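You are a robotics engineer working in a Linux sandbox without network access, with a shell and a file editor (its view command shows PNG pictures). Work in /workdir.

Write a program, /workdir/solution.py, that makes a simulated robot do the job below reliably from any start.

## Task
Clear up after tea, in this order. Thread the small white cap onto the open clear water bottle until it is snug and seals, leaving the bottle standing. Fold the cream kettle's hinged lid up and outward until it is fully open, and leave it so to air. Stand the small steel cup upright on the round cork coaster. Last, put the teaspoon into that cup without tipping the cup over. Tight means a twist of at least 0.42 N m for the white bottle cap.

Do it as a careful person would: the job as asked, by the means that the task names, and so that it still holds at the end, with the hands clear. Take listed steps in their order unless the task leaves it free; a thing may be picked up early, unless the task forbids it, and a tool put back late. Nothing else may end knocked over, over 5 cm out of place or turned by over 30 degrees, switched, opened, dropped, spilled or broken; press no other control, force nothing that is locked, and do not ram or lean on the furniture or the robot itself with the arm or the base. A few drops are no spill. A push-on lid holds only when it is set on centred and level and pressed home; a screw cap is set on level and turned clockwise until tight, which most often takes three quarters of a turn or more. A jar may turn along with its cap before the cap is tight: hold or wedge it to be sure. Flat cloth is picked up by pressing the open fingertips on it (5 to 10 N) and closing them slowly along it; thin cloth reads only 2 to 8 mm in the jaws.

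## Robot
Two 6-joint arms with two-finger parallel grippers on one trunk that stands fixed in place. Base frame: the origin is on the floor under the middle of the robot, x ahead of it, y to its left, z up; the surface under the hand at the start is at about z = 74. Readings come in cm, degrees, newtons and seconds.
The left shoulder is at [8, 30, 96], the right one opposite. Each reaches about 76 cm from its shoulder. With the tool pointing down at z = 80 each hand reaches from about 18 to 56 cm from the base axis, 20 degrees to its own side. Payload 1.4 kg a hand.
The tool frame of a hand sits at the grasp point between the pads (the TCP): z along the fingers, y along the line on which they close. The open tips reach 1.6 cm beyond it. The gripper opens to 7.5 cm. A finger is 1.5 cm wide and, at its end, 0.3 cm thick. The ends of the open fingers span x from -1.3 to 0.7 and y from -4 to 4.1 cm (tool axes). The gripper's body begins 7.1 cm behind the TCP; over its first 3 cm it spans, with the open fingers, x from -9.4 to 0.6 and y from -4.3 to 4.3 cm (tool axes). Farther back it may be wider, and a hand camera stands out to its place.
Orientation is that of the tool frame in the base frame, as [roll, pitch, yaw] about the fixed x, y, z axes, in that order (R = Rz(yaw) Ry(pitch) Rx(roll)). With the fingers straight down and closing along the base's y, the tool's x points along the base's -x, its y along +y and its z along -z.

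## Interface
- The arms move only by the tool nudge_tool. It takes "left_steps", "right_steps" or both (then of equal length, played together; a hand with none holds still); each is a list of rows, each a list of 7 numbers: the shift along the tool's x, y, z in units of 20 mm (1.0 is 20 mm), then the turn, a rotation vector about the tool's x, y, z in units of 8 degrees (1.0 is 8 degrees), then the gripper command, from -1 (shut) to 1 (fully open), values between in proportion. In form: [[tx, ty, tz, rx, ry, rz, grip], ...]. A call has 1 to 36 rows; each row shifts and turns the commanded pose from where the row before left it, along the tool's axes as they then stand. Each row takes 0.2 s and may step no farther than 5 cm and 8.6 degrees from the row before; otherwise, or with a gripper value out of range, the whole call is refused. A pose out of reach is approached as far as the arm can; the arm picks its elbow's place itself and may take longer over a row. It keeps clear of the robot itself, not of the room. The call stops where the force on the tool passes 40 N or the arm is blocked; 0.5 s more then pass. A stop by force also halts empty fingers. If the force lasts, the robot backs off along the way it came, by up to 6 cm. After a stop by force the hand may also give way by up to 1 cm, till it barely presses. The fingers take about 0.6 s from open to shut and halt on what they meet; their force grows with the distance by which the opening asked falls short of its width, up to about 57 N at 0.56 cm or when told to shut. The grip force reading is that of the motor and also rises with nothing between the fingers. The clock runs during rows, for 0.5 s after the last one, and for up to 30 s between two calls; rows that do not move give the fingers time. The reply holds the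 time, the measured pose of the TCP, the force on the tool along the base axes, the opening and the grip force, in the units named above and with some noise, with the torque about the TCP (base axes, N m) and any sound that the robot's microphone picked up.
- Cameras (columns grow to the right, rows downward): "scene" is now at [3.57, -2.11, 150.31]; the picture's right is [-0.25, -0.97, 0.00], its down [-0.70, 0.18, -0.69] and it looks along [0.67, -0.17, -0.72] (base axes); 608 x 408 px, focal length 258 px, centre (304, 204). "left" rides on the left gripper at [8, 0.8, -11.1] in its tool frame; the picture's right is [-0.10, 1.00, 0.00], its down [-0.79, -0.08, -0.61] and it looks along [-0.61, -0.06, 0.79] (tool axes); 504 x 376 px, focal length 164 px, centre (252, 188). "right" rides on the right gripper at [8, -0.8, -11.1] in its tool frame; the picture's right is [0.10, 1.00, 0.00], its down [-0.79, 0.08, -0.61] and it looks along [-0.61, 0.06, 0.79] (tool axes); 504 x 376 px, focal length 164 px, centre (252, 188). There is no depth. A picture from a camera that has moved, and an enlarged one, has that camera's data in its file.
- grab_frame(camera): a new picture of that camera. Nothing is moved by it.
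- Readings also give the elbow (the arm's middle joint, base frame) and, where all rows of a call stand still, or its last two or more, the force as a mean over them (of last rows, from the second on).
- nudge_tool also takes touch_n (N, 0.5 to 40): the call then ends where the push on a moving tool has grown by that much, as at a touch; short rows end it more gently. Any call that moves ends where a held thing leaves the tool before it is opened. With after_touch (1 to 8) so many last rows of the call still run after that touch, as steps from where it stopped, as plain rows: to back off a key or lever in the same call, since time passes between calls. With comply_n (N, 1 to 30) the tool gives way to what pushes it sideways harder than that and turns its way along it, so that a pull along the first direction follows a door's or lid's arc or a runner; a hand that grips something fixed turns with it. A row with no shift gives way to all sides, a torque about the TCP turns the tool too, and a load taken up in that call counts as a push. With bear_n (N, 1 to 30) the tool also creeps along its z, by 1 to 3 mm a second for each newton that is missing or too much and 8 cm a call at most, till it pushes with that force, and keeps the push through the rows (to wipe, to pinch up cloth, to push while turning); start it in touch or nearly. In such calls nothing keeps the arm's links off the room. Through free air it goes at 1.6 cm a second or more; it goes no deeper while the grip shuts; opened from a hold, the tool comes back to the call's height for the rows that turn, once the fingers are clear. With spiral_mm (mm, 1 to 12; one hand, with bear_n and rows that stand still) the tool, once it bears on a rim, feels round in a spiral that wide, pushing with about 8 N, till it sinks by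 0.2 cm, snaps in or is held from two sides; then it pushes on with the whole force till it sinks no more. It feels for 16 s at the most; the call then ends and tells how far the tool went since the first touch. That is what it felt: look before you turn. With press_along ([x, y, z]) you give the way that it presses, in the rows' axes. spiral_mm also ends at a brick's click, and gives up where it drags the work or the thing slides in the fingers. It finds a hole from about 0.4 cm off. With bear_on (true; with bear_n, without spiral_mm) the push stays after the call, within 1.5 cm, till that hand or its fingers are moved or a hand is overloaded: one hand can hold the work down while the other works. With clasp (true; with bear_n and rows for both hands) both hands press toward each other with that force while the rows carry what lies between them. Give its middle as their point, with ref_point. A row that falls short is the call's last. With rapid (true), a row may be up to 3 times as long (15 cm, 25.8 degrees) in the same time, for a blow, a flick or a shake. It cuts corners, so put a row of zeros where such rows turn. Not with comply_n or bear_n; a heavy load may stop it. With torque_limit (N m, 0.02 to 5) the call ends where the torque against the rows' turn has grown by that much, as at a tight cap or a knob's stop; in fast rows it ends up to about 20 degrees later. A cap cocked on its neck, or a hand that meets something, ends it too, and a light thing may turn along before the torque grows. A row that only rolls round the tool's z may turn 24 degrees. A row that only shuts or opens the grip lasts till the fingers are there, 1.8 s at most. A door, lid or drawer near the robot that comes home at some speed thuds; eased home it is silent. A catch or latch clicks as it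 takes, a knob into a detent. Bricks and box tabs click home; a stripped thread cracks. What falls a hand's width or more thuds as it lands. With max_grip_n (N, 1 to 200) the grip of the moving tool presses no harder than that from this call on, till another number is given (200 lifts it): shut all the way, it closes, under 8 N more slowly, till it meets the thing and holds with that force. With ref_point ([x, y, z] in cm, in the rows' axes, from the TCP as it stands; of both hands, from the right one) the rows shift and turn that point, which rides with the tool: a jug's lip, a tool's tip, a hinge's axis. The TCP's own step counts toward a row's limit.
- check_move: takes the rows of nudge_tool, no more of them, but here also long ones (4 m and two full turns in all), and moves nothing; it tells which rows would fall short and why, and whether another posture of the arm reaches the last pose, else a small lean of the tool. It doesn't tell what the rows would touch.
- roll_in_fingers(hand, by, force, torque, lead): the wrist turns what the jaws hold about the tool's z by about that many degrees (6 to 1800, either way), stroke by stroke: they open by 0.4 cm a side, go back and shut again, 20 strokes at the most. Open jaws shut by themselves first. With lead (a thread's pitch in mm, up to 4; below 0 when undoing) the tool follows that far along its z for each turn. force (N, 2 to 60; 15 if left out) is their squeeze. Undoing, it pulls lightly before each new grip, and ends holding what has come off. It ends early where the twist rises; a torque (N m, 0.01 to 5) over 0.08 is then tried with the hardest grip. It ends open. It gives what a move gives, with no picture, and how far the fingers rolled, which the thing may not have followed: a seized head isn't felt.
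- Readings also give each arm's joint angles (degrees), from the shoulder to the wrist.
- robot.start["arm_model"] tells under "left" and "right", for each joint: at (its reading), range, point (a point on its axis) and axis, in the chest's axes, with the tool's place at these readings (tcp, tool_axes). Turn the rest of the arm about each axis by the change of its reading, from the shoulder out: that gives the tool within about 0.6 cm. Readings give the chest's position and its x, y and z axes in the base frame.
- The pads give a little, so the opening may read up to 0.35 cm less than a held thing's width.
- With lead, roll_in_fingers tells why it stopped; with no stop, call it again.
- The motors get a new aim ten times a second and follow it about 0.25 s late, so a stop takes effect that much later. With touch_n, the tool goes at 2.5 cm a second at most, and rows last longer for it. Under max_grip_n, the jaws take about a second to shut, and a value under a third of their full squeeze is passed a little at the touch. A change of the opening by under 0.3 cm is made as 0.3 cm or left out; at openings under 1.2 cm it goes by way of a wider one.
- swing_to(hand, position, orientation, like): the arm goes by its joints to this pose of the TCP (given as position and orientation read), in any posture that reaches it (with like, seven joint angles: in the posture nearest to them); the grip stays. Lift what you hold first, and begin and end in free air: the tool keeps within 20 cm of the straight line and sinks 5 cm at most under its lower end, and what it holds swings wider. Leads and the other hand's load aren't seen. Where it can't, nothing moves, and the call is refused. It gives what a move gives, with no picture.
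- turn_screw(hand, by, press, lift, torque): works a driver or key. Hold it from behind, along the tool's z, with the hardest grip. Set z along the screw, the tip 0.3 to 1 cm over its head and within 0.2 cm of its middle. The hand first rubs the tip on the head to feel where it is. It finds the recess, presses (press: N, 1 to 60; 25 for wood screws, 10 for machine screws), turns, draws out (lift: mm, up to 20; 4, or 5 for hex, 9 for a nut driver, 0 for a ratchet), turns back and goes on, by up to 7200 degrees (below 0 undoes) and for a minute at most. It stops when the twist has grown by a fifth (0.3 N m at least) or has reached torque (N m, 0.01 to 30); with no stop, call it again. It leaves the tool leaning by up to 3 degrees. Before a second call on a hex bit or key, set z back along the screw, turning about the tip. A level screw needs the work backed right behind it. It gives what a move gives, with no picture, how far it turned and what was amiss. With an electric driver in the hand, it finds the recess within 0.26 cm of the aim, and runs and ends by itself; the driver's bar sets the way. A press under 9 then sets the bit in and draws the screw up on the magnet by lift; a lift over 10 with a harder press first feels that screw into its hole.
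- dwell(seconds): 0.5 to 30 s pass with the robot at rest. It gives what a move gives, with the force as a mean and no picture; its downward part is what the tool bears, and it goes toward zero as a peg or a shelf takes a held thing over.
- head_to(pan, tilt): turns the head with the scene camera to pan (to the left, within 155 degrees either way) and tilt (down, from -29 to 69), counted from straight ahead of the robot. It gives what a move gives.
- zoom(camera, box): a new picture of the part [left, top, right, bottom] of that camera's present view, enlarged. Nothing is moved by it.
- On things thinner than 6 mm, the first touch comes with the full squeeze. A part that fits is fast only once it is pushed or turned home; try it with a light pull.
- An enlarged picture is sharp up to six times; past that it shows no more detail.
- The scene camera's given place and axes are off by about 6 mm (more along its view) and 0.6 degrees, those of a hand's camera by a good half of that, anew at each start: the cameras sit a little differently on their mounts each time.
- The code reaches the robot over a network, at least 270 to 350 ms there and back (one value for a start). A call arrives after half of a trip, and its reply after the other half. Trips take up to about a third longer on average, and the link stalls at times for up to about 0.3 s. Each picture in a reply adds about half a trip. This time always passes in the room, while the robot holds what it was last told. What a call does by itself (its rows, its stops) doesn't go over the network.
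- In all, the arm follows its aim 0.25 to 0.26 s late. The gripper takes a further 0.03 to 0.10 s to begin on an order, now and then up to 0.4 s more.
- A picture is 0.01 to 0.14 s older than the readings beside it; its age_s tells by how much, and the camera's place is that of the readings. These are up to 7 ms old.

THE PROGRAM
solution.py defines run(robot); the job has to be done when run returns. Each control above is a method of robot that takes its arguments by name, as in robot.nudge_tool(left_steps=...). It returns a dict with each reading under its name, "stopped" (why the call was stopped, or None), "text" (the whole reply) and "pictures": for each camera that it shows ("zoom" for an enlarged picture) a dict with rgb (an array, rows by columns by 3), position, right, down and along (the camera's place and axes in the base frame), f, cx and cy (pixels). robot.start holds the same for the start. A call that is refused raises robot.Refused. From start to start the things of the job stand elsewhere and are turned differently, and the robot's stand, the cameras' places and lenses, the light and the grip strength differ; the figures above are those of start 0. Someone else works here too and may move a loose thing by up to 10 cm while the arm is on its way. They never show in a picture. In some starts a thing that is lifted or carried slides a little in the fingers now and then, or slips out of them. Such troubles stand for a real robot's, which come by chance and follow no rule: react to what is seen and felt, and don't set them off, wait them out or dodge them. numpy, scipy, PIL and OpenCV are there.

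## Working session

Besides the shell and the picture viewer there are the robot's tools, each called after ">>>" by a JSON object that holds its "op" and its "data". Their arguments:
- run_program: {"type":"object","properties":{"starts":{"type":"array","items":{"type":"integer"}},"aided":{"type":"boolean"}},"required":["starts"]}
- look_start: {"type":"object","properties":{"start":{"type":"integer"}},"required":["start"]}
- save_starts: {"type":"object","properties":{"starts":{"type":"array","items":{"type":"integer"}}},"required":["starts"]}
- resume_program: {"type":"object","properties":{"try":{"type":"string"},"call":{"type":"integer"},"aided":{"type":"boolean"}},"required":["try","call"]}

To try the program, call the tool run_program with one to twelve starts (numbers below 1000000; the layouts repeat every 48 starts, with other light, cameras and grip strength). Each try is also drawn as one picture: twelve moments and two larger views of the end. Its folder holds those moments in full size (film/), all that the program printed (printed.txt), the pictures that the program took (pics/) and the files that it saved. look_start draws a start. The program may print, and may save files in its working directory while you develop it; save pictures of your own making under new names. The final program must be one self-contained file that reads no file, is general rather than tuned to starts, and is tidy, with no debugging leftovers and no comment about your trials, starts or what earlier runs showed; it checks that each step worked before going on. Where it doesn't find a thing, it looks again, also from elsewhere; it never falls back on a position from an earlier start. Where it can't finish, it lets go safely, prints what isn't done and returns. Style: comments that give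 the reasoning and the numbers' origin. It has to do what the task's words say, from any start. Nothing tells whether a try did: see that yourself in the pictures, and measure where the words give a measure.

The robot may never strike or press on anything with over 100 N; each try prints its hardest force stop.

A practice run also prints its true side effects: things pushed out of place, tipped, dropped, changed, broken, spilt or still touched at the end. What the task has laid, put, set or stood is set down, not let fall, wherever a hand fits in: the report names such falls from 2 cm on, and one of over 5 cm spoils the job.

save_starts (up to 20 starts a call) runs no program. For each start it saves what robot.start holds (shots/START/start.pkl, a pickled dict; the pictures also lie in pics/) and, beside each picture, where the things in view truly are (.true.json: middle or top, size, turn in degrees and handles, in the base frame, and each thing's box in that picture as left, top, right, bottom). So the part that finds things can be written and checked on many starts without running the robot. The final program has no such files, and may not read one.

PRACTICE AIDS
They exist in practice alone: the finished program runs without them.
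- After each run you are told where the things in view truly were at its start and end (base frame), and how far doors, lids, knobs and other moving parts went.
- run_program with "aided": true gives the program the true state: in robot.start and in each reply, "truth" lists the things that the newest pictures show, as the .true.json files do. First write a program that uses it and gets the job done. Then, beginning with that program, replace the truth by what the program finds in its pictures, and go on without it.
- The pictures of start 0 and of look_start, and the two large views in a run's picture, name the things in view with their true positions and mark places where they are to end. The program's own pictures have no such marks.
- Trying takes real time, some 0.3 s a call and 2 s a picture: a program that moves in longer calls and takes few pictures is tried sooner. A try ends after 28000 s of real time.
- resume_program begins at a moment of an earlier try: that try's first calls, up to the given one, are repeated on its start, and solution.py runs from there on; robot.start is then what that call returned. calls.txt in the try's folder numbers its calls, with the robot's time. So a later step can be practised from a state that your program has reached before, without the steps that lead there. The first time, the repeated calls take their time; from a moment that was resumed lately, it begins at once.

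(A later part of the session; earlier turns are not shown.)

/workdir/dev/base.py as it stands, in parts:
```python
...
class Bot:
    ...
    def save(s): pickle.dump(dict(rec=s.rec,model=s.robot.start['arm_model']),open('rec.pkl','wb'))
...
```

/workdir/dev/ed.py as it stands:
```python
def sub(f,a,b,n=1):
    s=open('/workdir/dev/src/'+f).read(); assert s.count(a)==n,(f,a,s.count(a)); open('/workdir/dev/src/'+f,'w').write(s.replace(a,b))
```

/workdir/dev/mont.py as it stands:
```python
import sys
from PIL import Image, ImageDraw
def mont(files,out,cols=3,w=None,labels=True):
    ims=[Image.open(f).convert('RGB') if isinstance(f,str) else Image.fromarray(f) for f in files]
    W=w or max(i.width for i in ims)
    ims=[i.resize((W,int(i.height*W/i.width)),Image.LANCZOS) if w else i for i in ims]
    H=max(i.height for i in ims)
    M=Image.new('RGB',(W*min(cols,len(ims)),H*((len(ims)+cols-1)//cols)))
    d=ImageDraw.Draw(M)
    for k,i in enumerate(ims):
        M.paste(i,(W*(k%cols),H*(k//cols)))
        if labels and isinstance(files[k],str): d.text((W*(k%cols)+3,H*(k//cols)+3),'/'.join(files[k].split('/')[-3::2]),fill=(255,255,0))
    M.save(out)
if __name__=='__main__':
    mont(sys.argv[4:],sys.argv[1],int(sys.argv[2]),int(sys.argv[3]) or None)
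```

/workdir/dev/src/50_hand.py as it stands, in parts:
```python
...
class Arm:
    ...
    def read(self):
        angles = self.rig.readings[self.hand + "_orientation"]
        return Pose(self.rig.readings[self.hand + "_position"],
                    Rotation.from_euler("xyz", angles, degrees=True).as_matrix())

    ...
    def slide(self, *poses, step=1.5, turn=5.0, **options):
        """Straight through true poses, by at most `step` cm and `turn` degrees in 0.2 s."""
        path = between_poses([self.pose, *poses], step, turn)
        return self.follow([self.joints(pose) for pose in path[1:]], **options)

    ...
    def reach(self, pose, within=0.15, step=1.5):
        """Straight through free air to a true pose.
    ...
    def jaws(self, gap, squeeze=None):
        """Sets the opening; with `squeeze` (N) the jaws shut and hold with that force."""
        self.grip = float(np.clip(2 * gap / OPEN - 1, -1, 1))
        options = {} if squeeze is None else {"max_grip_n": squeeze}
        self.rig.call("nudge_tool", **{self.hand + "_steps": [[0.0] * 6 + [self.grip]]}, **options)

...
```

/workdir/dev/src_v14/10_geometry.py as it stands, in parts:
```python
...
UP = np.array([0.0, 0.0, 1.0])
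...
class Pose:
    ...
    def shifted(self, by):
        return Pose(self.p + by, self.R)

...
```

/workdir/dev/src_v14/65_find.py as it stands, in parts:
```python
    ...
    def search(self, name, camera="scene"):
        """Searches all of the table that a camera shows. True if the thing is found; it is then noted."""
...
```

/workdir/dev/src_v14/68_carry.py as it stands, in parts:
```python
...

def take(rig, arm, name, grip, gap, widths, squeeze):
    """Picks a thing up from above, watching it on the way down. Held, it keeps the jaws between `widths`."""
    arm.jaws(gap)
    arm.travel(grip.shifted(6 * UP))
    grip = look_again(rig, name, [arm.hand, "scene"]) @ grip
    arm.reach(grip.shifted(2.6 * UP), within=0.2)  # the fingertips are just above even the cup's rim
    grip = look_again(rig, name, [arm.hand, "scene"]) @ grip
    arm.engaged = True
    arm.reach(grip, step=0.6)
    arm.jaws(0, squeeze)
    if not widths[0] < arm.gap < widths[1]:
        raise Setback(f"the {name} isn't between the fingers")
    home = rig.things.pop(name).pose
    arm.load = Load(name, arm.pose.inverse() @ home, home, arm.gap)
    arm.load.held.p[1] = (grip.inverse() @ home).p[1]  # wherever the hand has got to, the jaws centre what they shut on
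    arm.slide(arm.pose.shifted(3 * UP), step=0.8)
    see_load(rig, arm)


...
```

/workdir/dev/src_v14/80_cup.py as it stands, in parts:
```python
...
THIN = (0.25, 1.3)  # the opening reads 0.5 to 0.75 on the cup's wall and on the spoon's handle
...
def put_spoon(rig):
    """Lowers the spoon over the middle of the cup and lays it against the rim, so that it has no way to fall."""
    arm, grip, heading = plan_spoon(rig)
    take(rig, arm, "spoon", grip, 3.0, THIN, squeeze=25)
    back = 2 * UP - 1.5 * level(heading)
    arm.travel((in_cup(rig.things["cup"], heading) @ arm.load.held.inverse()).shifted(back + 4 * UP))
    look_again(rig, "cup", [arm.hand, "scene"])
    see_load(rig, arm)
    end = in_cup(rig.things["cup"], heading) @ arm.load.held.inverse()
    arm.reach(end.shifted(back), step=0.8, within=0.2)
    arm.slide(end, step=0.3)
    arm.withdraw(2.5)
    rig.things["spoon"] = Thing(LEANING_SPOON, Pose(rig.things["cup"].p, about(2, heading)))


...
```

```bash
cd /workdir && python3 - <<'E'
import re,glob
# TCP read z before/after the shutting on the spoon, over all logged runs
rows=[]
for f in sorted(glob.glob('runs/0[4-6]*/log.txt')):
    L=open(f).read().split('\n')
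    plan=None
    for i,l in enumerate(L):
        if l.startswith('spoon plan'): plan=l
        if l.startswith('cup plan'): plan=None
        if plan and "'max_grip_n': 25" in l:
            j=i-1
            while not L[j].startswith('  #'): j-=1
            p=lambda s:[float(x) for x in re.search(r'\[([^\]]*)\]',s).group(1).split()]
            a,b=p(L[j]),p(l)
            g=re.search(r' g ([\d.]+)',l).group(1)
            rows.append((f.split('/')[1],plan.split()[2:5],a[2],round(b[2]-a[2],2),round(((b[0]-a[0])**2+(b[1]-a[1])**2)**.5,2),g))
for r in rows: print(*r)
E
```

```text
040_start22 ['right', '180.0', '0.0'] 75.72 -0.03 0.05 0.67
040_start23 ['right', '0.0', '0.0'] 75.75 -0.13 0.49 0.71
040_start24 ['left', '180.0', '0.0'] 75.75 -0.06 0.06 0.65
040_start25 ['left', '180.0', '0.0'] 75.79 -0.1 0.04 0.69
040_start26 ['right', '180.0', '5.0'] 75.79 -0.03 0.02 0.68
040_start26 ['left', '0.0', '-5.0'] 75.79 -0.03 0.13 0.74
040_start26 ['left', '0.0', '-10.0'] 75.88 -0.01 0.03 0.67
040_start27 ['left', '180.0', '0.0'] 75.61 0.0 0.04 0.69
044_start24 ['left', '180.0', '0.0'] 75.7 -0.2 0.12 0.7
045_start28 ['right', '180.0', '15.0'] 75.88 -0.15 0.26 0.65
045_start29 ['right', '180.0', '0.0'] 75.73 -0.36 0.11 0.7
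045_start30 ['right', '180.0', '0.0'] 75.76 -0.15 0.16 0.69
045_start31 ['right', '0.0', '0.0'] 75.7 0.01 0.05 0.72
045_start31 ['right', '0.0', '0.0'] 75.7 -0.02 0.09 0.72
045_start32 ['right', '180.0', '25.0'] 75.81 -0.1 0.08 0.65
045_start33 ['left', '180.0', '0.0'] 75.69 -0.12 0.06 0.7
046_start15 ['right', '0.0', '0.0'] 75.78 -0.14 0.17 0.72
046_start16 ['right', '180.0', '0.0'] 75.77 -0.17 0.07 0.67
046_start16 ['right', '180.0', '0.0'] 75.8 -0.25 0.04 0.7
046_start16 ['right', '180.0', '0.0'] 75.77 -0.09 0.02 0.67
046_start17 ['right', '0.0', '0.0'] 75.75 -0.07 0.07 0.7
046_start18 ['right', '180.0', '0.0'] 75.65 0.23 0.32 0.7
046_start34 ['left', '180.0', '0.0'] 75.86 -0.32 0.13 0.7
046_start35 ['left', '180.0', '30.0'] 75.91 -0.03 0.14 0.65
047_start51 ['right', '180.0', '0.0'] 75.63 -0.03 0.06 0.66
047_start55 ['right', '180.0', '0.0'] 75.69 -0.16 0.14 0.69
047_start64 ['right', '180.0', '0.0'] 75.64 -0.12 0.06 0.72
047_start66 ['right', '180.0', '0.0'] 75.56 0.12 0.31 0.68
047_start67 ['right', '180.0', '0.0'] 75.56 0.03 0.07 0.69
047_start69 ['right', '180.0', '0.0'] 75.7 -0.01 0.01 0.7
049_start104 ['left', '180.0', '0.0'] 75.62 0.01 0.16 0.69
049_start106 ['left', '180.0', '0.0'] 75.75 -0.05 0.13 0.7
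049_start108 ['right', '180.0', '0.0'] 75.73 -0.03 0.11 0.69
049_start114 ['right', '180.0', '0.0'] 75.76 -0.16 0.14 0.7
049_start96 ['left', '180.0', '25.0'] 75.69 -0.02 0.16 0.67
049_start98 ['right', '0.0', '0.0'] 75.7 -0.05 0.12 0.73
051_start145 ['right', '180.0', '0.0'] 75.65 0.2 0.11 0.68
051_start145 ['left', '180.0', '-20.0'] 76.08 -0.08 0.04 0.65
051_start149 ['left', '180.0', '0.0'] 75.7 -0.15 0.1 0.67
051_start153 ['left', '180.0', '0.0'] 75.7 -0.15 0.14 0.69
051_start157 ['right', '180.0', '0.0'] 75.72 -0.1 0.19 0.67
051_start162 ['right', '180.0', '0.0'] 75.69 -0.17 0.02 0.68
051_start173 ['right', '180.0', '0.0'] 75.66 0.04 0.22 0.68
052_start147 ['right', '180.0', '0.0'] 75.67 0.01 0.07 0.7
052_start156 ['right', '180.0', '0.0'] 75.53 0.01 0.07 0.69
052_start165 ['right', '180.0', '0.0'] 75.72 -0.12 0.01 0.7
052_start168 ['left', '180.0', '0.0'] 75.75 -0.22 0.28 0.68
052_start175 ['right', '0.0', '0.0'] 75.71 -0.05 0.05 0.7
052_start210 ['right', '180.0', '0.0'] 75.69 0.0 0.11 0.68
053_start165 ['right', '180.0', '0.0'] 75.69 -0.18 0.13 0.7
053_start198 ['right', '0.0', '0.0'] 75.65 0.05 0.01 0.72
053_start210 ['right', '180.0', '0.0'] 75.72 -0.08 0.09 0.68
053_start212 ['right', '180.0', '0.0'] 75.75 -0.13 0.15 0.69
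053_start213 ['right', '0.0', '0.0'] 75.78 -0.01 0.13 0.72
053_start223 ['right', '0.0', '0.0'] 75.71 -0.15 0.11 0.73
054_start192 ['right', '0.0', '25.0'] 75.96 -0.19 0.25 0.7
054_start199 ['right', '180.0', '0.0'] 75.74 0.08 0.04 0.67
054_start211 ['right', '180.0', '0.0'] 75.67 -0.03 0.02 0.68
054_start213 ['right', '180.0', '0.0'] 75.68 -0.1 0.17 0.7
054_start216 ['left', '180.0', '0.0'] 75.75 0.02 0.15 0.68
054_start220 ['right', '180.0', '15.0'] 75.88 0.0 0.01 0.68
056_start36 ['right', '180.0', '0.0'] 75.7 -0.02 0.08 0.69
056_start40 ['right', '180.0', '0.0'] 75.66 0.36 0.29 0.0
056_start40 ['right', '180.0', '0.0'] 75.7 -0.11 0.07 0.67
```

```bash
cd /workdir && cat > solution.py <<'E'
import numpy as np
from PIL import Image
def run(robot):
    s = robot.start
    print(s["right_position"], s["right_orientation"], s["right_finger_gap"], s["right_joint angles"])
    g = 2 * 3.0 / 7.5 - 1
    r = robot.zoom(camera="right", box=[190, 150, 320, 280]); Image.fromarray(r["pictures"]["zoom"]["rgb"]).save("x_right0.png")
    r = robot.grab_frame(camera="scene")
    p = r["pictures"]["scene"]
    d = np.array(s["right_position"]) - [0, 0, 1] - np.array(p["position"])
    u = p["cx"] + p["f"] * (d @ p["right"]) / (d @ p["along"]); v = p["cy"] + p["f"] * (d @ p["down"]) / (d @ p["along"])
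    r = robot.zoom(camera="scene", box=[int(u - 45), int(v - 34), int(u + 45), int(v + 34)]); Image.fromarray(r["pictures"]["zoom"]["rgb"]).save("x_scene0.png")
    print([ (t.get("name"), t) for t in r.get("truth", []) if "spoon" in str(t)][:1])
    for k in range(10):
        r = robot.nudge_tool(right_steps=[[0, 0, 0.1, 0, 0, 0, g], [0] * 6 + [g], [0] * 6 + [g]])
        print(k, r["right_position"], r["right_force"], r["right_orientation"])
    r = robot.zoom(camera="right", box=[190, 150, 320, 280]); Image.fromarray(r["pictures"]["zoom"]["rgb"]).save("x_right1.png")
E
```

```text
(no output)
```

>>> {"op": "resume_program", "data": {"try": "067_start136", "call": 278, "aided": true}}

```text
start 136: the program ran to its end; ended at 458 s after 14 calls; force stops 0; side effects: none; picture: runs/068_start136/film.png
truly, at the start (base frame, cm): water bottle middle [37.3, 11.7, 82.9], turned 165.0 degrees; kettle lid middle [61.7, -9.9, 93.9], turned to -0.0 degrees (shut 0.0, open 82.0); steel cup middle [53.6, -36.6, 76.6], turned -75.0 degrees; coaster middle [44.1, -6.8, 74.3], turned -121.0 degrees; teaspoon middle [34.4, -10.0, 74.7], turned -90.0 degrees; white bottle cap middle [51.4, 16.0, 74.8], turned -180.0 degrees; kettle switch middle [66.9, -19.7, 76.2], turned to -0.0 degrees (shut 0.0, open 14.0); kettle middle [64.5, -10.0, 83.8], turned 0.0 degrees; battery middle [65.5, -56.0, 74.5], turned 90.0 degrees; battery middle [68.0, -56.0, 74.5], turned -100.0 degrees; wipe pack lid middle [79.5, 36.5, 79.0], turned to -0.0 degrees (shut 0.0, open 150.0); wet wipe pack middle [79.5, 36.5, 76.6], turned 112.0 degrees; used battery box middle [63.0, -65.5, 76.2], turned -180.0 degrees
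truly, at the end (base frame, cm): water bottle middle [37.6, 11.8, 82.9], turned 166.0 degrees; kettle lid middle [66.6, -9.9, 99.6], turned to 81.8 degrees (shut 0.0, open 82.0); steel cup middle [42.8, -6.7, 77.2], turned -57.0 degrees; coaster middle [44.1, -6.8, 74.3], turned -121.0 degrees; teaspoon middle [34.4, -10.0, 74.7], turned -90.0 degrees; white bottle cap middle [37.6, 11.8, 91.3], turned 134.0 degrees; kettle middle [64.5, -10.0, 83.8], turned 1.0 degrees; kettle switch middle [67.0, -19.6, 76.2], turned to 0.0 degrees (shut 0.0, open 14.0)
truly, parts that move: kettle lid turns from 0 (shut) to 82 (open) degrees: -0 at the start, -0 to 82 on the way, 81.8 at the end; kettle switch turns from 0 (shut) to 14 (open) degrees: -0 at the start, -0 to -0 on the way, 0 at the end; wipe pack lid turns from 0 (shut) to 150 (open) degrees: -0 at the start, -0 to -0 on the way, -0 at the end
[34.91, -7.65, 76.39] [176.6, -13.0, -88.6] 3.01 [45.7, 51.7, 0.0, 84.6, 55.3, 96.9, -44.7]
[('teaspoon', {'name': 'teaspoon', 'centre': [34.4, -10.0, 74.7], 'size': [14.0, 2.9, 1.4], 'yaw': -90.0, 'tilt': 0, 'foot_top_z': [74.0, 75.4], 'handles': [[34.4, -8.1, 74.7]]})]
0 [34.95, -7.65, 76.35] [2.6, 2.9, -0.6] [176.7, -13.0, -88.6]
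1 [34.89, -7.67, 76.21] [2.9, 2.7, -0.9] [176.8, -12.9, -88.6]
2 [34.93, -7.64, 76.15] [2.5, 1.7, -0.1] [176.9, -12.8, -88.7]
3 [34.97, -7.61, 76.11] [1.5, 1.5, -0.2] [177.0, -12.7, -88.7]
4 [34.98, -7.6, 76.1] [2.2, 4.0, 0.4] [177.1, -12.6, -88.7]
5 [35.01, -7.61, 76.08] [2.5, 3.4, 1.6] [177.2, -12.6, -88.8]
6 [35.02, -7.6, 76.07] [2.0, 3.5, 3.3] [177.2, -12.5, -88.8]
7 [35.03, -7.59, 76.06] [1.6, 2.3, 4.1] [177.2, -12.5, -88.8]
8 [35.04, -7.59, 76.06] [1.5, 3.6, 4.8] [177.2, -12.5, -88.8]
9 [35.03, -7.6, 76.05] [3.2, 5.1, 5.7] [177.3, -12.5, -88.8]
```

```bash
cd /workdir && cp dev/final_v14.py solution.py && ls runs/068_start136 && python3 dev/mont.py /tmp/m.png 3 620 runs/068_start136/x_right0.png runs/068_start136/x_scene0.png runs/068_start136/x_right1.png
```

```text
calls.txt
film
film.png
pics
printed.txt
solution.py
x_right0.png
x_right1.png
x_scene0.png
```

View /tmp/m.png

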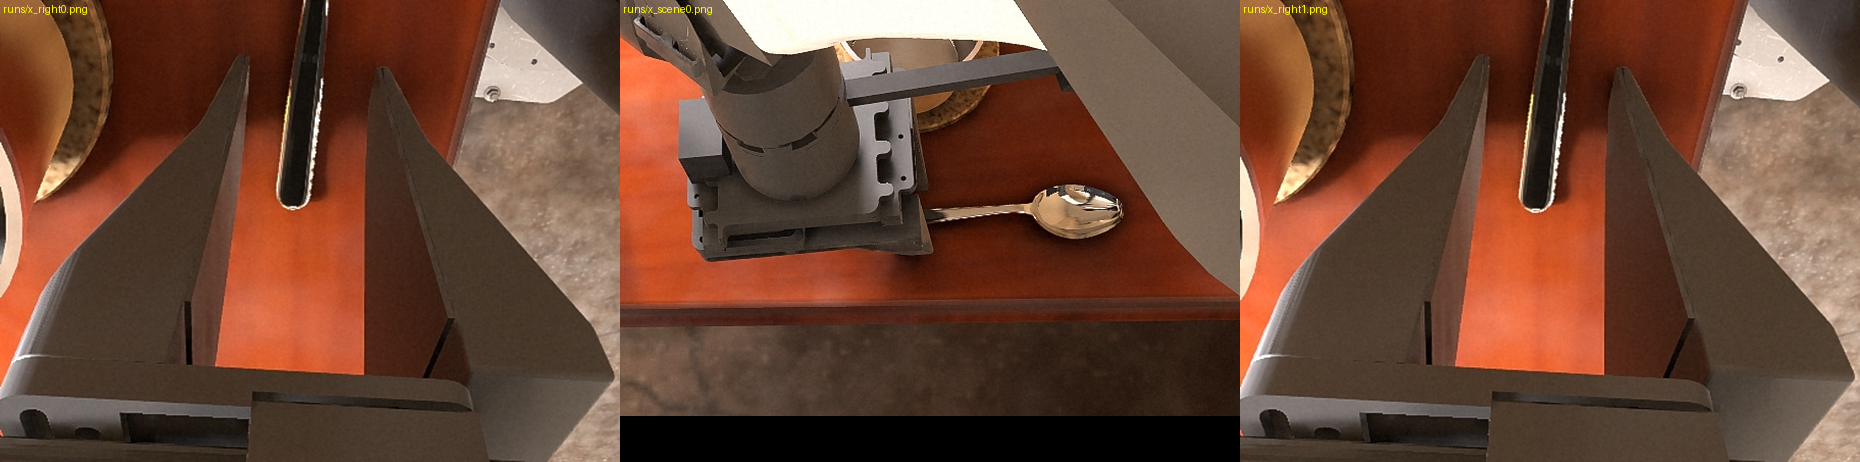

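```bash
cd /workdir && cat > solution.py <<'E'
import numpy as np
from PIL import Image
def run(robot):
    g = 2 * 3.0 / 7.5 - 1
    def spoon(r): return [(t["centre"], t["yaw"], t["tilt"], t["foot_top_z"]) for t in r.get("truth", []) if t["name"] == "teaspoon"]
    r = robot.nudge_tool(right_steps=[[0, 0, 0.15, 0, 0, 0, g], [0, 0, 0.15, 0, 0, 0, g]])
    print("down", r["right_position"], r["right_force"])
    r = robot.nudge_tool(right_steps=[[0] * 6 + [-1]], max_grip_n=25)
    print("shut", r["right_position"], r["right_force"], r["right_finger_gap"])
    r = robot.zoom(camera="right", box=[190, 150, 320, 280]); Image.fromarray(r["pictures"]["zoom"]["rgb"]).save("x_right1.png")
    print(spoon(r))
    r = robot.nudge_tool(right_steps=[[0, 0, -0.4, 0, 0, 0, -1]] * 5)
    print("up", r["right_position"], r["right_force"], r["right_finger_gap"])
    r = robot.zoom(camera="right", box=[190, 150, 320, 280]); Image.fromarray(r["pictures"]["zoom"]["rgb"]).save("x_right2.png")
    print(spoon(r))
E
```

```text
(no output)
```

>>> {"op": "resume_program", "data": {"try": "067_start136", "call": 278, "aided": true}}

```text
start 136: the program ran to its end; ended at 448 s after 5 calls; force stops 0; side effects: teaspoon is still touched; picture: runs/069_start136/film.png
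truly, at the start (base frame, cm): water bottle middle [37.3, 11.7, 82.9], turned 165.0 degrees; kettle lid middle [61.7, -9.9, 93.9], turned to -0.0 degrees (shut 0.0, open 82.0); steel cup middle [53.6, -36.6, 76.6], turned -75.0 degrees; coaster middle [44.1, -6.8, 74.3], turned -121.0 degrees; teaspoon middle [34.4, -10.0, 74.7], turned -90.0 degrees; white bottle cap middle [51.4, 16.0, 74.8], turned -180.0 degrees; kettle switch middle [66.9, -19.7, 76.2], turned to -0.0 degrees (shut 0.0, open 14.0); kettle middle [64.5, -10.0, 83.8], turned 0.0 degrees; battery middle [65.5, -56.0, 74.5], turned 90.0 degrees; battery middle [68.0, -56.0, 74.5], turned -100.0 degrees; wipe pack lid middle [79.5, 36.5, 79.0], turned to -0.0 degrees (shut 0.0, open 150.0); wet wipe pack middle [79.5, 36.5, 76.6], turned 112.0 degrees; used battery box middle [63.0, -65.5, 76.2], turned -180.0 degrees
truly, at the end (base frame, cm): water bottle middle [37.6, 11.8, 82.9], turned 166.0 degrees; kettle lid middle [66.6, -9.9, 99.6], turned to 81.8 degrees (shut 0.0, open 82.0); steel cup middle [42.8, -6.7, 77.2], turned -57.0 degrees; coaster middle [44.1, -6.8, 74.3], turned -121.0 degrees; teaspoon middle [34.6, -9.6, 77.9], turned -90.0 degrees; white bottle cap middle [37.6, 11.8, 91.3], turned 134.0 degrees; kettle middle [64.5, -10.0, 83.8], turned 1.0 degrees; kettle switch middle [67.0, -19.6, 76.2], turned to 0.0 degrees (shut 0.0, open 14.0)
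truly, parts that move: kettle lid turns from 0 (shut) to 82 (open) degrees: -0 at the start, -0 to 81.8 on the way, 81.8 at the end; kettle switch turns from 0 (shut) to 14 (open) degrees: -0 at the start, -0 to -0 on the way, 0 at the end; wipe pack lid turns from 0 (shut) to 150 (open) degrees: -0 at the start, -0 to -0 on the way, -0 at the end
down [34.97, -7.64, 76.13] [2.4, 2.2, -0.5]
shut [34.97, -7.64, 76.13] [1.7, 1.7, -0.4] 0.7
[([34.4, -10.0, 74.7], -90.0, 0, [74.0, 75.4])]
up [35.15, -7.14, 79.39] [0.6, -0.4, -2.3] 0.7
[([34.6, -9.6, 77.9], -90.0, 1, [77.1, 78.7])]
```

```bash
cd /workdir && cp dev/final_v14.py solution.py && python3 - <<'E'
import re,glob,numpy as np
def vec(s): return np.array([float(x) for x in s.replace(',',' ').split()])
out=[]
for f in sorted(glob.glob('runs/0[4-6]*/log.txt')):
    L=open(f).read().split('\n')
    plan=None;ins=[];co=None
    for l in L:
        if l.startswith('cup plan'): plan=l.split()[2:7];ins=[]
        if l.startswith('spoon plan'): plan=None
        if not plan: continue
        if l.startswith('in hand cup'):
            b=re.findall(r'\[([-\d. e]+)\]',l)
            t=re.search(r' t(\d+)',l)
            ins.append((vec(b[0])[[0,2,4]],t and t.group(1)))
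        if l.startswith('again coaster'):
            m=re.search(r'coaster:\[([^\]]*)\]',l); co=m and vec(m.group(1))
        if l.startswith('spot cup') and ins and co is not None:
            m=re.search(r'steel cup:\[([^\]]*)\]',l)
            if m:
                d=vec(m.group(1))-co
                print(f.split('/')[1],*plan,'off %.2f'%np.hypot(*d[:2]),[(list(map(float,a.round(1))),t) for a,t in ins]); out.append(np.hypot(*d[:2]))
            plan=None
print(len(out),np.percentile(out,[50,90,100]))
E
```

```text
040_start22 right 0.0 0.0 -1.0 0.0 off 0.50 [([-0.3, 0.3, 0.8], '3'), ([0.1, 0.0, -0.0], '2')]
040_start23 right -45.0 0.0 -1.0 0.0 off 0.10 [([-0.1, -0.0, 0.9], '2'), ([0.2, 0.2, 2.1], '2')]
040_start24 right -60.0 0.0 -1.0 0.0 off 0.41 [([-0.1, 0.3, -0.3], '3'), ([0.4, -0.4, 2.8], '3')]
040_start25 right 0.0 0.0 1.0 30.0 off 0.58 [([-0.6, 0.6, -0.3], '2'), ([0.4, -0.1, 2.6], '3')]
040_start26 right 0.0 10.0 -1.0 0.0 off 0.10 [([0.2, 0.0, 0.2], '1'), ([-0.1, -0.2, -1.1], '0')]
040_start27 right -15.0 0.0 -1.0 0.0 off 0.41 [([-0.3, 0.1, -0.3], '2'), ([0.0, -0.0, 0.2], '3')]
044_start24 left -30.0 35.0 -1.0 0.0 off 1.30 [([-0.1, 0.3, -2.5], '2'), ([0.1, 0.1, -0.8], '2')]
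045_start28 right 0.0 0.0 1.0 30.0 off 0.45 [([-0.2, 0.3, -0.3], '2'), ([0.3, 0.0, 2.7], '2')]
045_start29 right 75.0 0.0 1.0 30.0 off 0.50 [([-0.1, 0.3, 0.1], '3'), ([-0.1, 0.0, -0.1], '2')]
045_start30 right 0.0 0.0 -1.0 0.0 off 0.36 [([-0.3, 0.4, -0.3], '2'), ([0.0, -0.0, 0.3], '3')]
045_start31 right -30.0 0.0 -1.0 0.0 off 0.20 [([-0.6, 0.0, -1.5], '3'), ([0.6, 0.4, 4.7], '4')]
045_start32 right -45.0 0.0 -1.0 0.0 off 0.28 [([-0.1, 0.2, -0.5], '2'), ([0.2, 0.3, 2.1], '2')]
045_start33 right -15.0 0.0 -1.0 0.0 off 0.57 [([-0.2, 0.2, -1.6], '2'), ([0.1, -0.2, 1.1], '3')]
046_start15 right 30.0 0.0 1.0 0.0 off 0.71 [([-0.2, 0.1, -0.4], '3'), ([-0.1, 0.0, -0.2], '2')]
046_start16 right -60.0 0.0 -1.0 0.0 off 0.10 [([-0.0, 0.1, 0.3], '3'), ([0.3, 0.0, 2.4], '3')]
046_start17 right -30.0 0.0 -1.0 0.0 off 0.40 [([-0.3, 0.0, -0.2], '3'), ([0.4, 0.3, 2.6], '3')]
046_start18 right -45.0 0.0 -1.0 0.0 off 0.14 [([0.1, 0.2, 1.4], '2'), ([0.1, 0.1, 1.1], '2')]
046_start34 right -60.0 0.0 -1.0 0.0 off 0.30 [([-0.2, 0.1, 0.5], '2'), ([0.0, 0.2, 0.9], '2')]
046_start35 right -15.0 0.0 -1.0 0.0 off 0.41 [([-0.3, 0.3, -0.7], '2'), ([0.0, -0.2, 0.4], '2')]
047_start51 right -30.0 0.0 -1.0 0.0 off 0.36 [([0.0, 0.0, -0.2], '2'), ([-0.0, 0.1, 0.3], '2')]
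047_start55 right 45.0 0.0 1.0 75.0 off 0.51 [([-0.3, 0.3, 1.8], '5'), ([0.3, -0.1, 0.4], '3')]
047_start64 right -60.0 0.0 -1.0 0.0 off 0.57 [([-0.2, 0.0, 0.8], '3'), ([0.3, 0.1, 2.2], '3')]
047_start66 right -60.0 0.0 -1.0 0.0 off 0.45 [([-0.0, 0.2, 2.3], '3'), ([-0.2, -0.1, -1.6], '2')]
047_start67 right -90.0 0.0 -1.0 0.0 off 0.22 [([0.2, -0.1, 0.9], '1'), ([-0.0, 0.1, 0.0], '1')]
047_start69 right -75.0 0.0 -1.0 30.0 off 0.10 [([-0.3, 0.0, -0.1], '3'), ([0.2, 0.2, 0.6], '2')]
056_start36 right 0.0 0.0 -1.0 0.0 off 0.78 [([-0.3, 0.3, -0.2], '2'), ([0.1, -0.1, 0.2], '3')]
056_start40 right 30.0 0.0 1.0 15.0 off 0.80 [([-0.7, 0.4, -2.2], '2'), ([0.2, 0.0, 1.4], '6')]
27 [0.41231056 0.73667406 1.30384048]
```

```bash
cd /workdir && cat dev/src/40_things.py | sed -n 1,175p
```

```text
# ---------------------------------------------------------------------------- things

def ring(radius, z, x=0.0, length=None):
    """Points round a level circle, or round an ellipse with the half `length` along x."""
    return level(np.arange(0, 360, 7.5)) * [length or radius, radius, 0] + [x, 0, z]


def lathe(*profile):
    return np.vstack([ring(radius, z) for radius, z in profile])


def mirrored(*points):
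    return np.vstack([points, np.array(points) * [1, -1, 1]])


class Shape:
    """A thing's look in its own frame (origin under its middle, x along its heading).

    Its outline is that of convex `pieces`; `posts` (x, radius, height) cover it as an obstacle.
    It is searched for by the `colour` that lies `inset` inside the outline of its `mark`.
    """

    def __init__(self, colour, pieces, posts, mark=None, inset=0.5, is_round=True, any_edge=False):
        self.colour, self.pieces, self.posts = colour, pieces, posts
        self.mark, self.inset, self.is_round, self.any_edge = mark or pieces, inset, is_round, any_edge


# All sizes were measured in calibrated close-ups.
BOTTLE_HEIGHT, CAP_HEIGHT, CUP_HEIGHT, COASTER_HEIGHT = 17.9, 1.7, 5.2, 0.6
CUP_RADIUS, COASTER_RADIUS = 3.9, 5.0
NECK = lathe((2.0, 15.2), (1.95, BOTTLE_HEIGHT))
BOTTLE = Shape("clear", [lathe((3.15, 0), (3.47, 0.8), (3.52, 12.8), (3.24, 14.0), (2.64, 15.2)), NECK],
               [(0, 3.45, 14.5), (0, 2.2, BOTTLE_HEIGHT + 0.4)])
CAP_SEAT = 16.95  # the height of the cap's lower edge on the start of the thread; tight, it is 0.5 lower
CAPPED_BOTTLE = Shape("clear", BOTTLE.pieces + [lathe((2.18, CAP_SEAT - 0.5), (2.18, CAP_SEAT + 1.2))], BOTTLE.posts)
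CAP = Shape("white", [lathe((2.18, 0), (2.18, CAP_HEIGHT))], [(0, 2.2, CAP_HEIGHT)])
COASTER = Shape("cork", [lathe((COASTER_RADIUS, 0), (COASTER_RADIUS, COASTER_HEIGHT))],
                [(0, COASTER_RADIUS, COASTER_HEIGHT)])
# The cup's outer wall mirrors what it stands on, so only its rim and inside show.
CUP = Shape("grey", [ring(CUP_RADIUS, CUP_HEIGHT)], [(0, CUP_RADIUS, CUP_HEIGHT)])
SPOON = Shape("other", [mirrored([-7, 0.3, 0.3], [-6.6, 0.47, 0.3], [-4, 0.42, 0.6]),
                        mirrored([-4, 0.42, 0.6], [2.4, 0.22, 1.2]), ring(1.45, 1.2, 4.65, 2.35)],
              [(-5.5, 1.5, 0.8), (-2.5, 1.5, 1.2), (0.5, 1.5, 1.4), (4.6, 2.4, 1.4)], inset=0.25, is_round=False)
# The kettle heads from its spout to its handle, which is a tube round the given (x, z). Its outline
# runs along its black foot, not the table. Once open, the lid stands before the handle.
KNOB, HINGE = np.array([-1.25, 0, 22.3]), np.array([6.25, 0, 19.9])
HANDLE = np.vstack([lathe((0.4, -1.1), (0.9, -0.7), (1.18, 0), (0.9, 0.7), (0.4, 1.1)) + [x, 0, z]
                    for x, z in ((6.5, 18.5), (9.9, 18.5), (11.7, 17.4), (12.4, 15), (12.6, 7), (11.5, 5.3), (8, 4.4))])
KETTLE = Shape("lid", [lathe((8.0, 1.65), (7.95, 3.0), (6.0, 20.2)), HANDLE],
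               [(0, 8.0, 6), (0, 7.5, 13), (0, 6.7, 21), (-6.3, 2.4, 20), (KNOB[0], 1.4, 23.1), (10, 4.0, 20)],
               mark=[ring(6.0, 20.0), mirrored([-8.2, 0.5, 19.6], [-4.5, 3.9, 19.6]), HANDLE[HANDLE[:, 2] > 16]],
               is_round=False, any_edge=True)
OPEN_KETTLE = Shape("lid", [lathe((8.0, 1.65), (7.95, 3.0), (6.0, 19.4))], KETTLE.posts + [(6.0, 6.0, 31.5)],
                    any_edge=True)
KETTLE_BODY = Shape("other", KETTLE.pieces[:1], KETTLE.posts[:3], inset=1.0, any_edge=True)

# What is searched for. The kettle's dark top shows its turn, but is too like other things to show its place.
SHAPES = {"kettle": KETTLE_BODY, "bottle": BOTTLE, "coaster": COASTER, "cup": CUP, "spoon": SPOON, "cap": CAP}

# The ways in which a thing on the table can be off, each scaled by how far it may be.
SHIFTED_AND_TURNED = np.diag([3.0, 3.0, 0, 0, 0, 20.0])
SHIFTED, TURNED = SHIFTED_AND_TURNED[:2], SHIFTED_AND_TURNED[5:]


def hulls(view, pieces):
    return [piece[cv2.convexHull(view.project(piece).astype(np.float32), returnPoints=False).ravel()]
            for piece in pieces]


def outline(view, pieces, spacing):
    """Points along the outline that the view has of convex pieces, and the outward normals there."""
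    rims = hulls(view, pieces)
    points, normals = [], []
    for rim in rims:
        edges = np.roll(rim, -1, 0) - rim
        across = np.cross(edges, rim - view.pose.p)
        run = np.r_[0, np.cumsum(np.linalg.norm(across, axis=1) / np.linalg.norm(rim - view.pose.p, axis=1))]
        at = np.arange(spacing / 2, run[-1], spacing)
        k = np.searchsorted(run, at) - 1
        along = rim[k] + edges[k] * ((at - run[k]) / np.diff(run)[k])[:, None]
        outward = across[k] / np.linalg.norm(across[k], axis=1, keepdims=True)
        free = np.ones(len(at), bool)
        for other in rims:
            if other is not rim:
                walls = np.cross(np.roll(other, -1, 0) - other, other - view.pose.p)
                free &= ((along + 0.1 * outward - view.pose.p) @ walls.T > 0).any(1)
        points.append(along[free])
        normals.append(outward[free])
    return np.vstack(points), np.vstack(normals)


class Thing:
    """A shape at a pose. A picture has `shown` a share of its outline, and confirmed the share `fit` of that."""

    def __init__(self, shape, pose, fit=0.0, shown=0.0):
        self.shape, self.pose, self.fit, self.shown = shape, pose, fit, shown

    @property
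    def p(self):
        return self.pose.p

    @property
    def is_there(self):
        return self.fit > 0.6 and self.shown > 0.25

    @property
    def is_gone(self):
        """Its place is in plain view, and it isn't there."""
        return self.shown > 0.4 and not self.is_there

    def pieces(self):
        return [self.pose.at(piece) for piece in self.shape.pieces]

    def points(self):
        return np.vstack(self.pieces())

    def posts(self):
        tops = [(self.pose.at([x, 0, height]), radius) for x, radius, height in self.shape.posts]
        return [(x, y, radius, top) for (x, y, top), radius in tops]

    def hide(self, view):
        """Masks it in a view, so that it isn't taken for the edge of something else."""
        for x, y, radius, top in self.posts():
            view.hide_hull(lathe((radius, self.p[2]), (radius, top)) + [x, y, 0])

    def edges(self, view, reach, any_edge):
        """The outline's visible points and normals, and how far outward the picture has its edge there."""
        points, normals = outline(view, self.pieces(), 0.25)
        if not len(points):  # it lies behind the camera
            return points, normals, np.zeros(0), 0.0
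        steps = np.linspace(-1.5, 1.5, 37) * reach
        pixels = view.project(points[:, None] + steps[:, None] * normals[:, None])
        seen = sample(view.seen, pixels) > 0.99
        drop = view.edge_strength(pixels, any_edge) * cv2.erode(seen.astype(np.uint8), np.ones((1, 7), np.uint8))
        best = (drop * np.exp(-0.25 * (steps / reach) ** 2)).argmax(1)
        near = np.maximum(drop, 0) ** 2 * (np.abs(np.arange(37) - best[:, None]) <= 3)
        offset = near @ steps / (near.sum(1) + 1e-9)
        shown = seen[:, 14:23].all(1)
        return points[shown], normals[shown], np.where(drop.max(1) > 0.12, offset, 9.0)[shown], shown.mean()

    def fitted(self, view, ways=None, reach=1.0, any_edge=False):
        """The thing moved along `ways` till its outline lies on edges of the view, sought within about `reach`."""
        if ways is None:
            ways = SHIFTED if self.shape.is_round else SHIFTED_AND_TURNED
        thing, amounts = self, np.zeros(len(ways))
        for reach in np.maximum(reach * np.array([1, 1, 0.6, 0.4, 0.25, 0.25]), 0.25):
            points, normals, offsets, shown = thing.edges(view, reach, any_edge or self.shape.any_edge)
            slopes = np.hstack([normals, np.radians(np.cross(points - thing.p, normals))]) @ ways.T
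            change = np.zeros(len(ways))
            for scale in reach * np.array([1.5, 0.8, 0.4, 0.25, 0.25]):
                weights = (offsets < 9) / (1 + ((offsets - slopes @ change) / scale) ** 2) ** 2 / 0.15 ** 2
                change = np.linalg.solve(slopes.T * weights @ slopes + np.eye(len(ways)),
                                         slopes.T * weights @ offsets - amounts)
            amounts += change
            agree = np.abs(offsets - slopes @ change) < 0.15
            thing = Thing(self.shape, self.pose.corrected(amounts @ ways), agree.sum() / max(len(agree), 20), shown)
        return thing


def scan(view, shape, spots, count=3):
    """The likeliest few places for a shape among the spots: its colour inside its outline, none outside."""
    colour = view.colours[shape.colour]
    spots = spots[(np.abs(view.project(spots) / view.size - 0.5) < 0.6).all(1)]
    spots = spots[(spots + shape.mark[0][:, 2].max() * UP - view.pose.p) @ view.pose.R[:, 2] > 8]
    if not len(spots):
        return []
    middle = spots.mean(0)
    facing = bearing(middle - view.pose.p)
    points, normals = outline(view, [Pose(middle, about(2, facing)).at(piece) for piece in shape.mark], 0.8)
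    inner, outer = ((points + way * normals - middle) @ about(2, facing) for way in (-shape.inset, 0.6))
    core = view.project(spots + inner[:, 2].mean() * UP)
    spots = spots[sample(colour, core) + 1 - sample(view.seen, core) > 0.3]
    turns = [0] if shape.is_round else np.arange(0, 360, 6.0)
```

```bash
cd /workdir && grep -n "take(rig" dev/src/*.py && python3 - <<'E'
exec(open('dev/ed.py').read())
sub('68_carry.py','''def take(rig, arm, name, grip, gap, widths, squeeze):
    """Picks a thing up from above, watching it on the way down. Held, it keeps the jaws between `widths`."""
''','''def take(rig, arm, name, grip, gap, widths, squeeze, is_flat=False):
    """Picks a thing up from above, watching it on the way down. Held, it keeps the jaws between `widths`."""
''')
sub('68_carry.py','''    arm.reach(grip, step=0.6)
    arm.jaws(0, squeeze)
''','''    arm.reach(grip, step=0.6)
    if is_flat:  # from 3 mm up, the jaws would ride over it; so their ends rest on the table, with some 3 N
        arm.slide(grip.shifted(-0.4 * UP), step=0.3)
    arm.jaws(0, squeeze)
''')
sub('80_cup.py','''take(rig, arm, "spoon", grip, 3.0, THIN, squeeze=25)''','''take(rig, arm, "spoon", grip, 3.0, THIN, squeeze=25, is_flat=True)''')
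E
dev/build.sh && python3 dev/lint.py
```

```text
dev/src/68_carry.py:44:def take(rig, arm, name, grip, gap, widths, squeeze):
dev/src/70_bottle.py:141:    take(rig, arm, "cap", pinch(rig.things["cap"].p + 0.2 * UP, heading, lean), 6.5, CAP_WIDTHS, squeeze=45)
dev/src/80_cup.py:38:    take(rig, arm, "cup", grip, 3.0, THIN, squeeze=25)
dev/src/80_cup.py:102:    take(rig, arm, "spoon", grip, 3.0, THIN, squeeze=25)
1878 solution.py
unused import time
undefined []
line 1191 158
line 1317 195
line 1330 122
line 1406 142
line 1832 121
line 1844 163
line 1846 275
line 1860 163
line 1866 249
line 1867 210
line 1872 179
line 1873 140
line 1874 131
```

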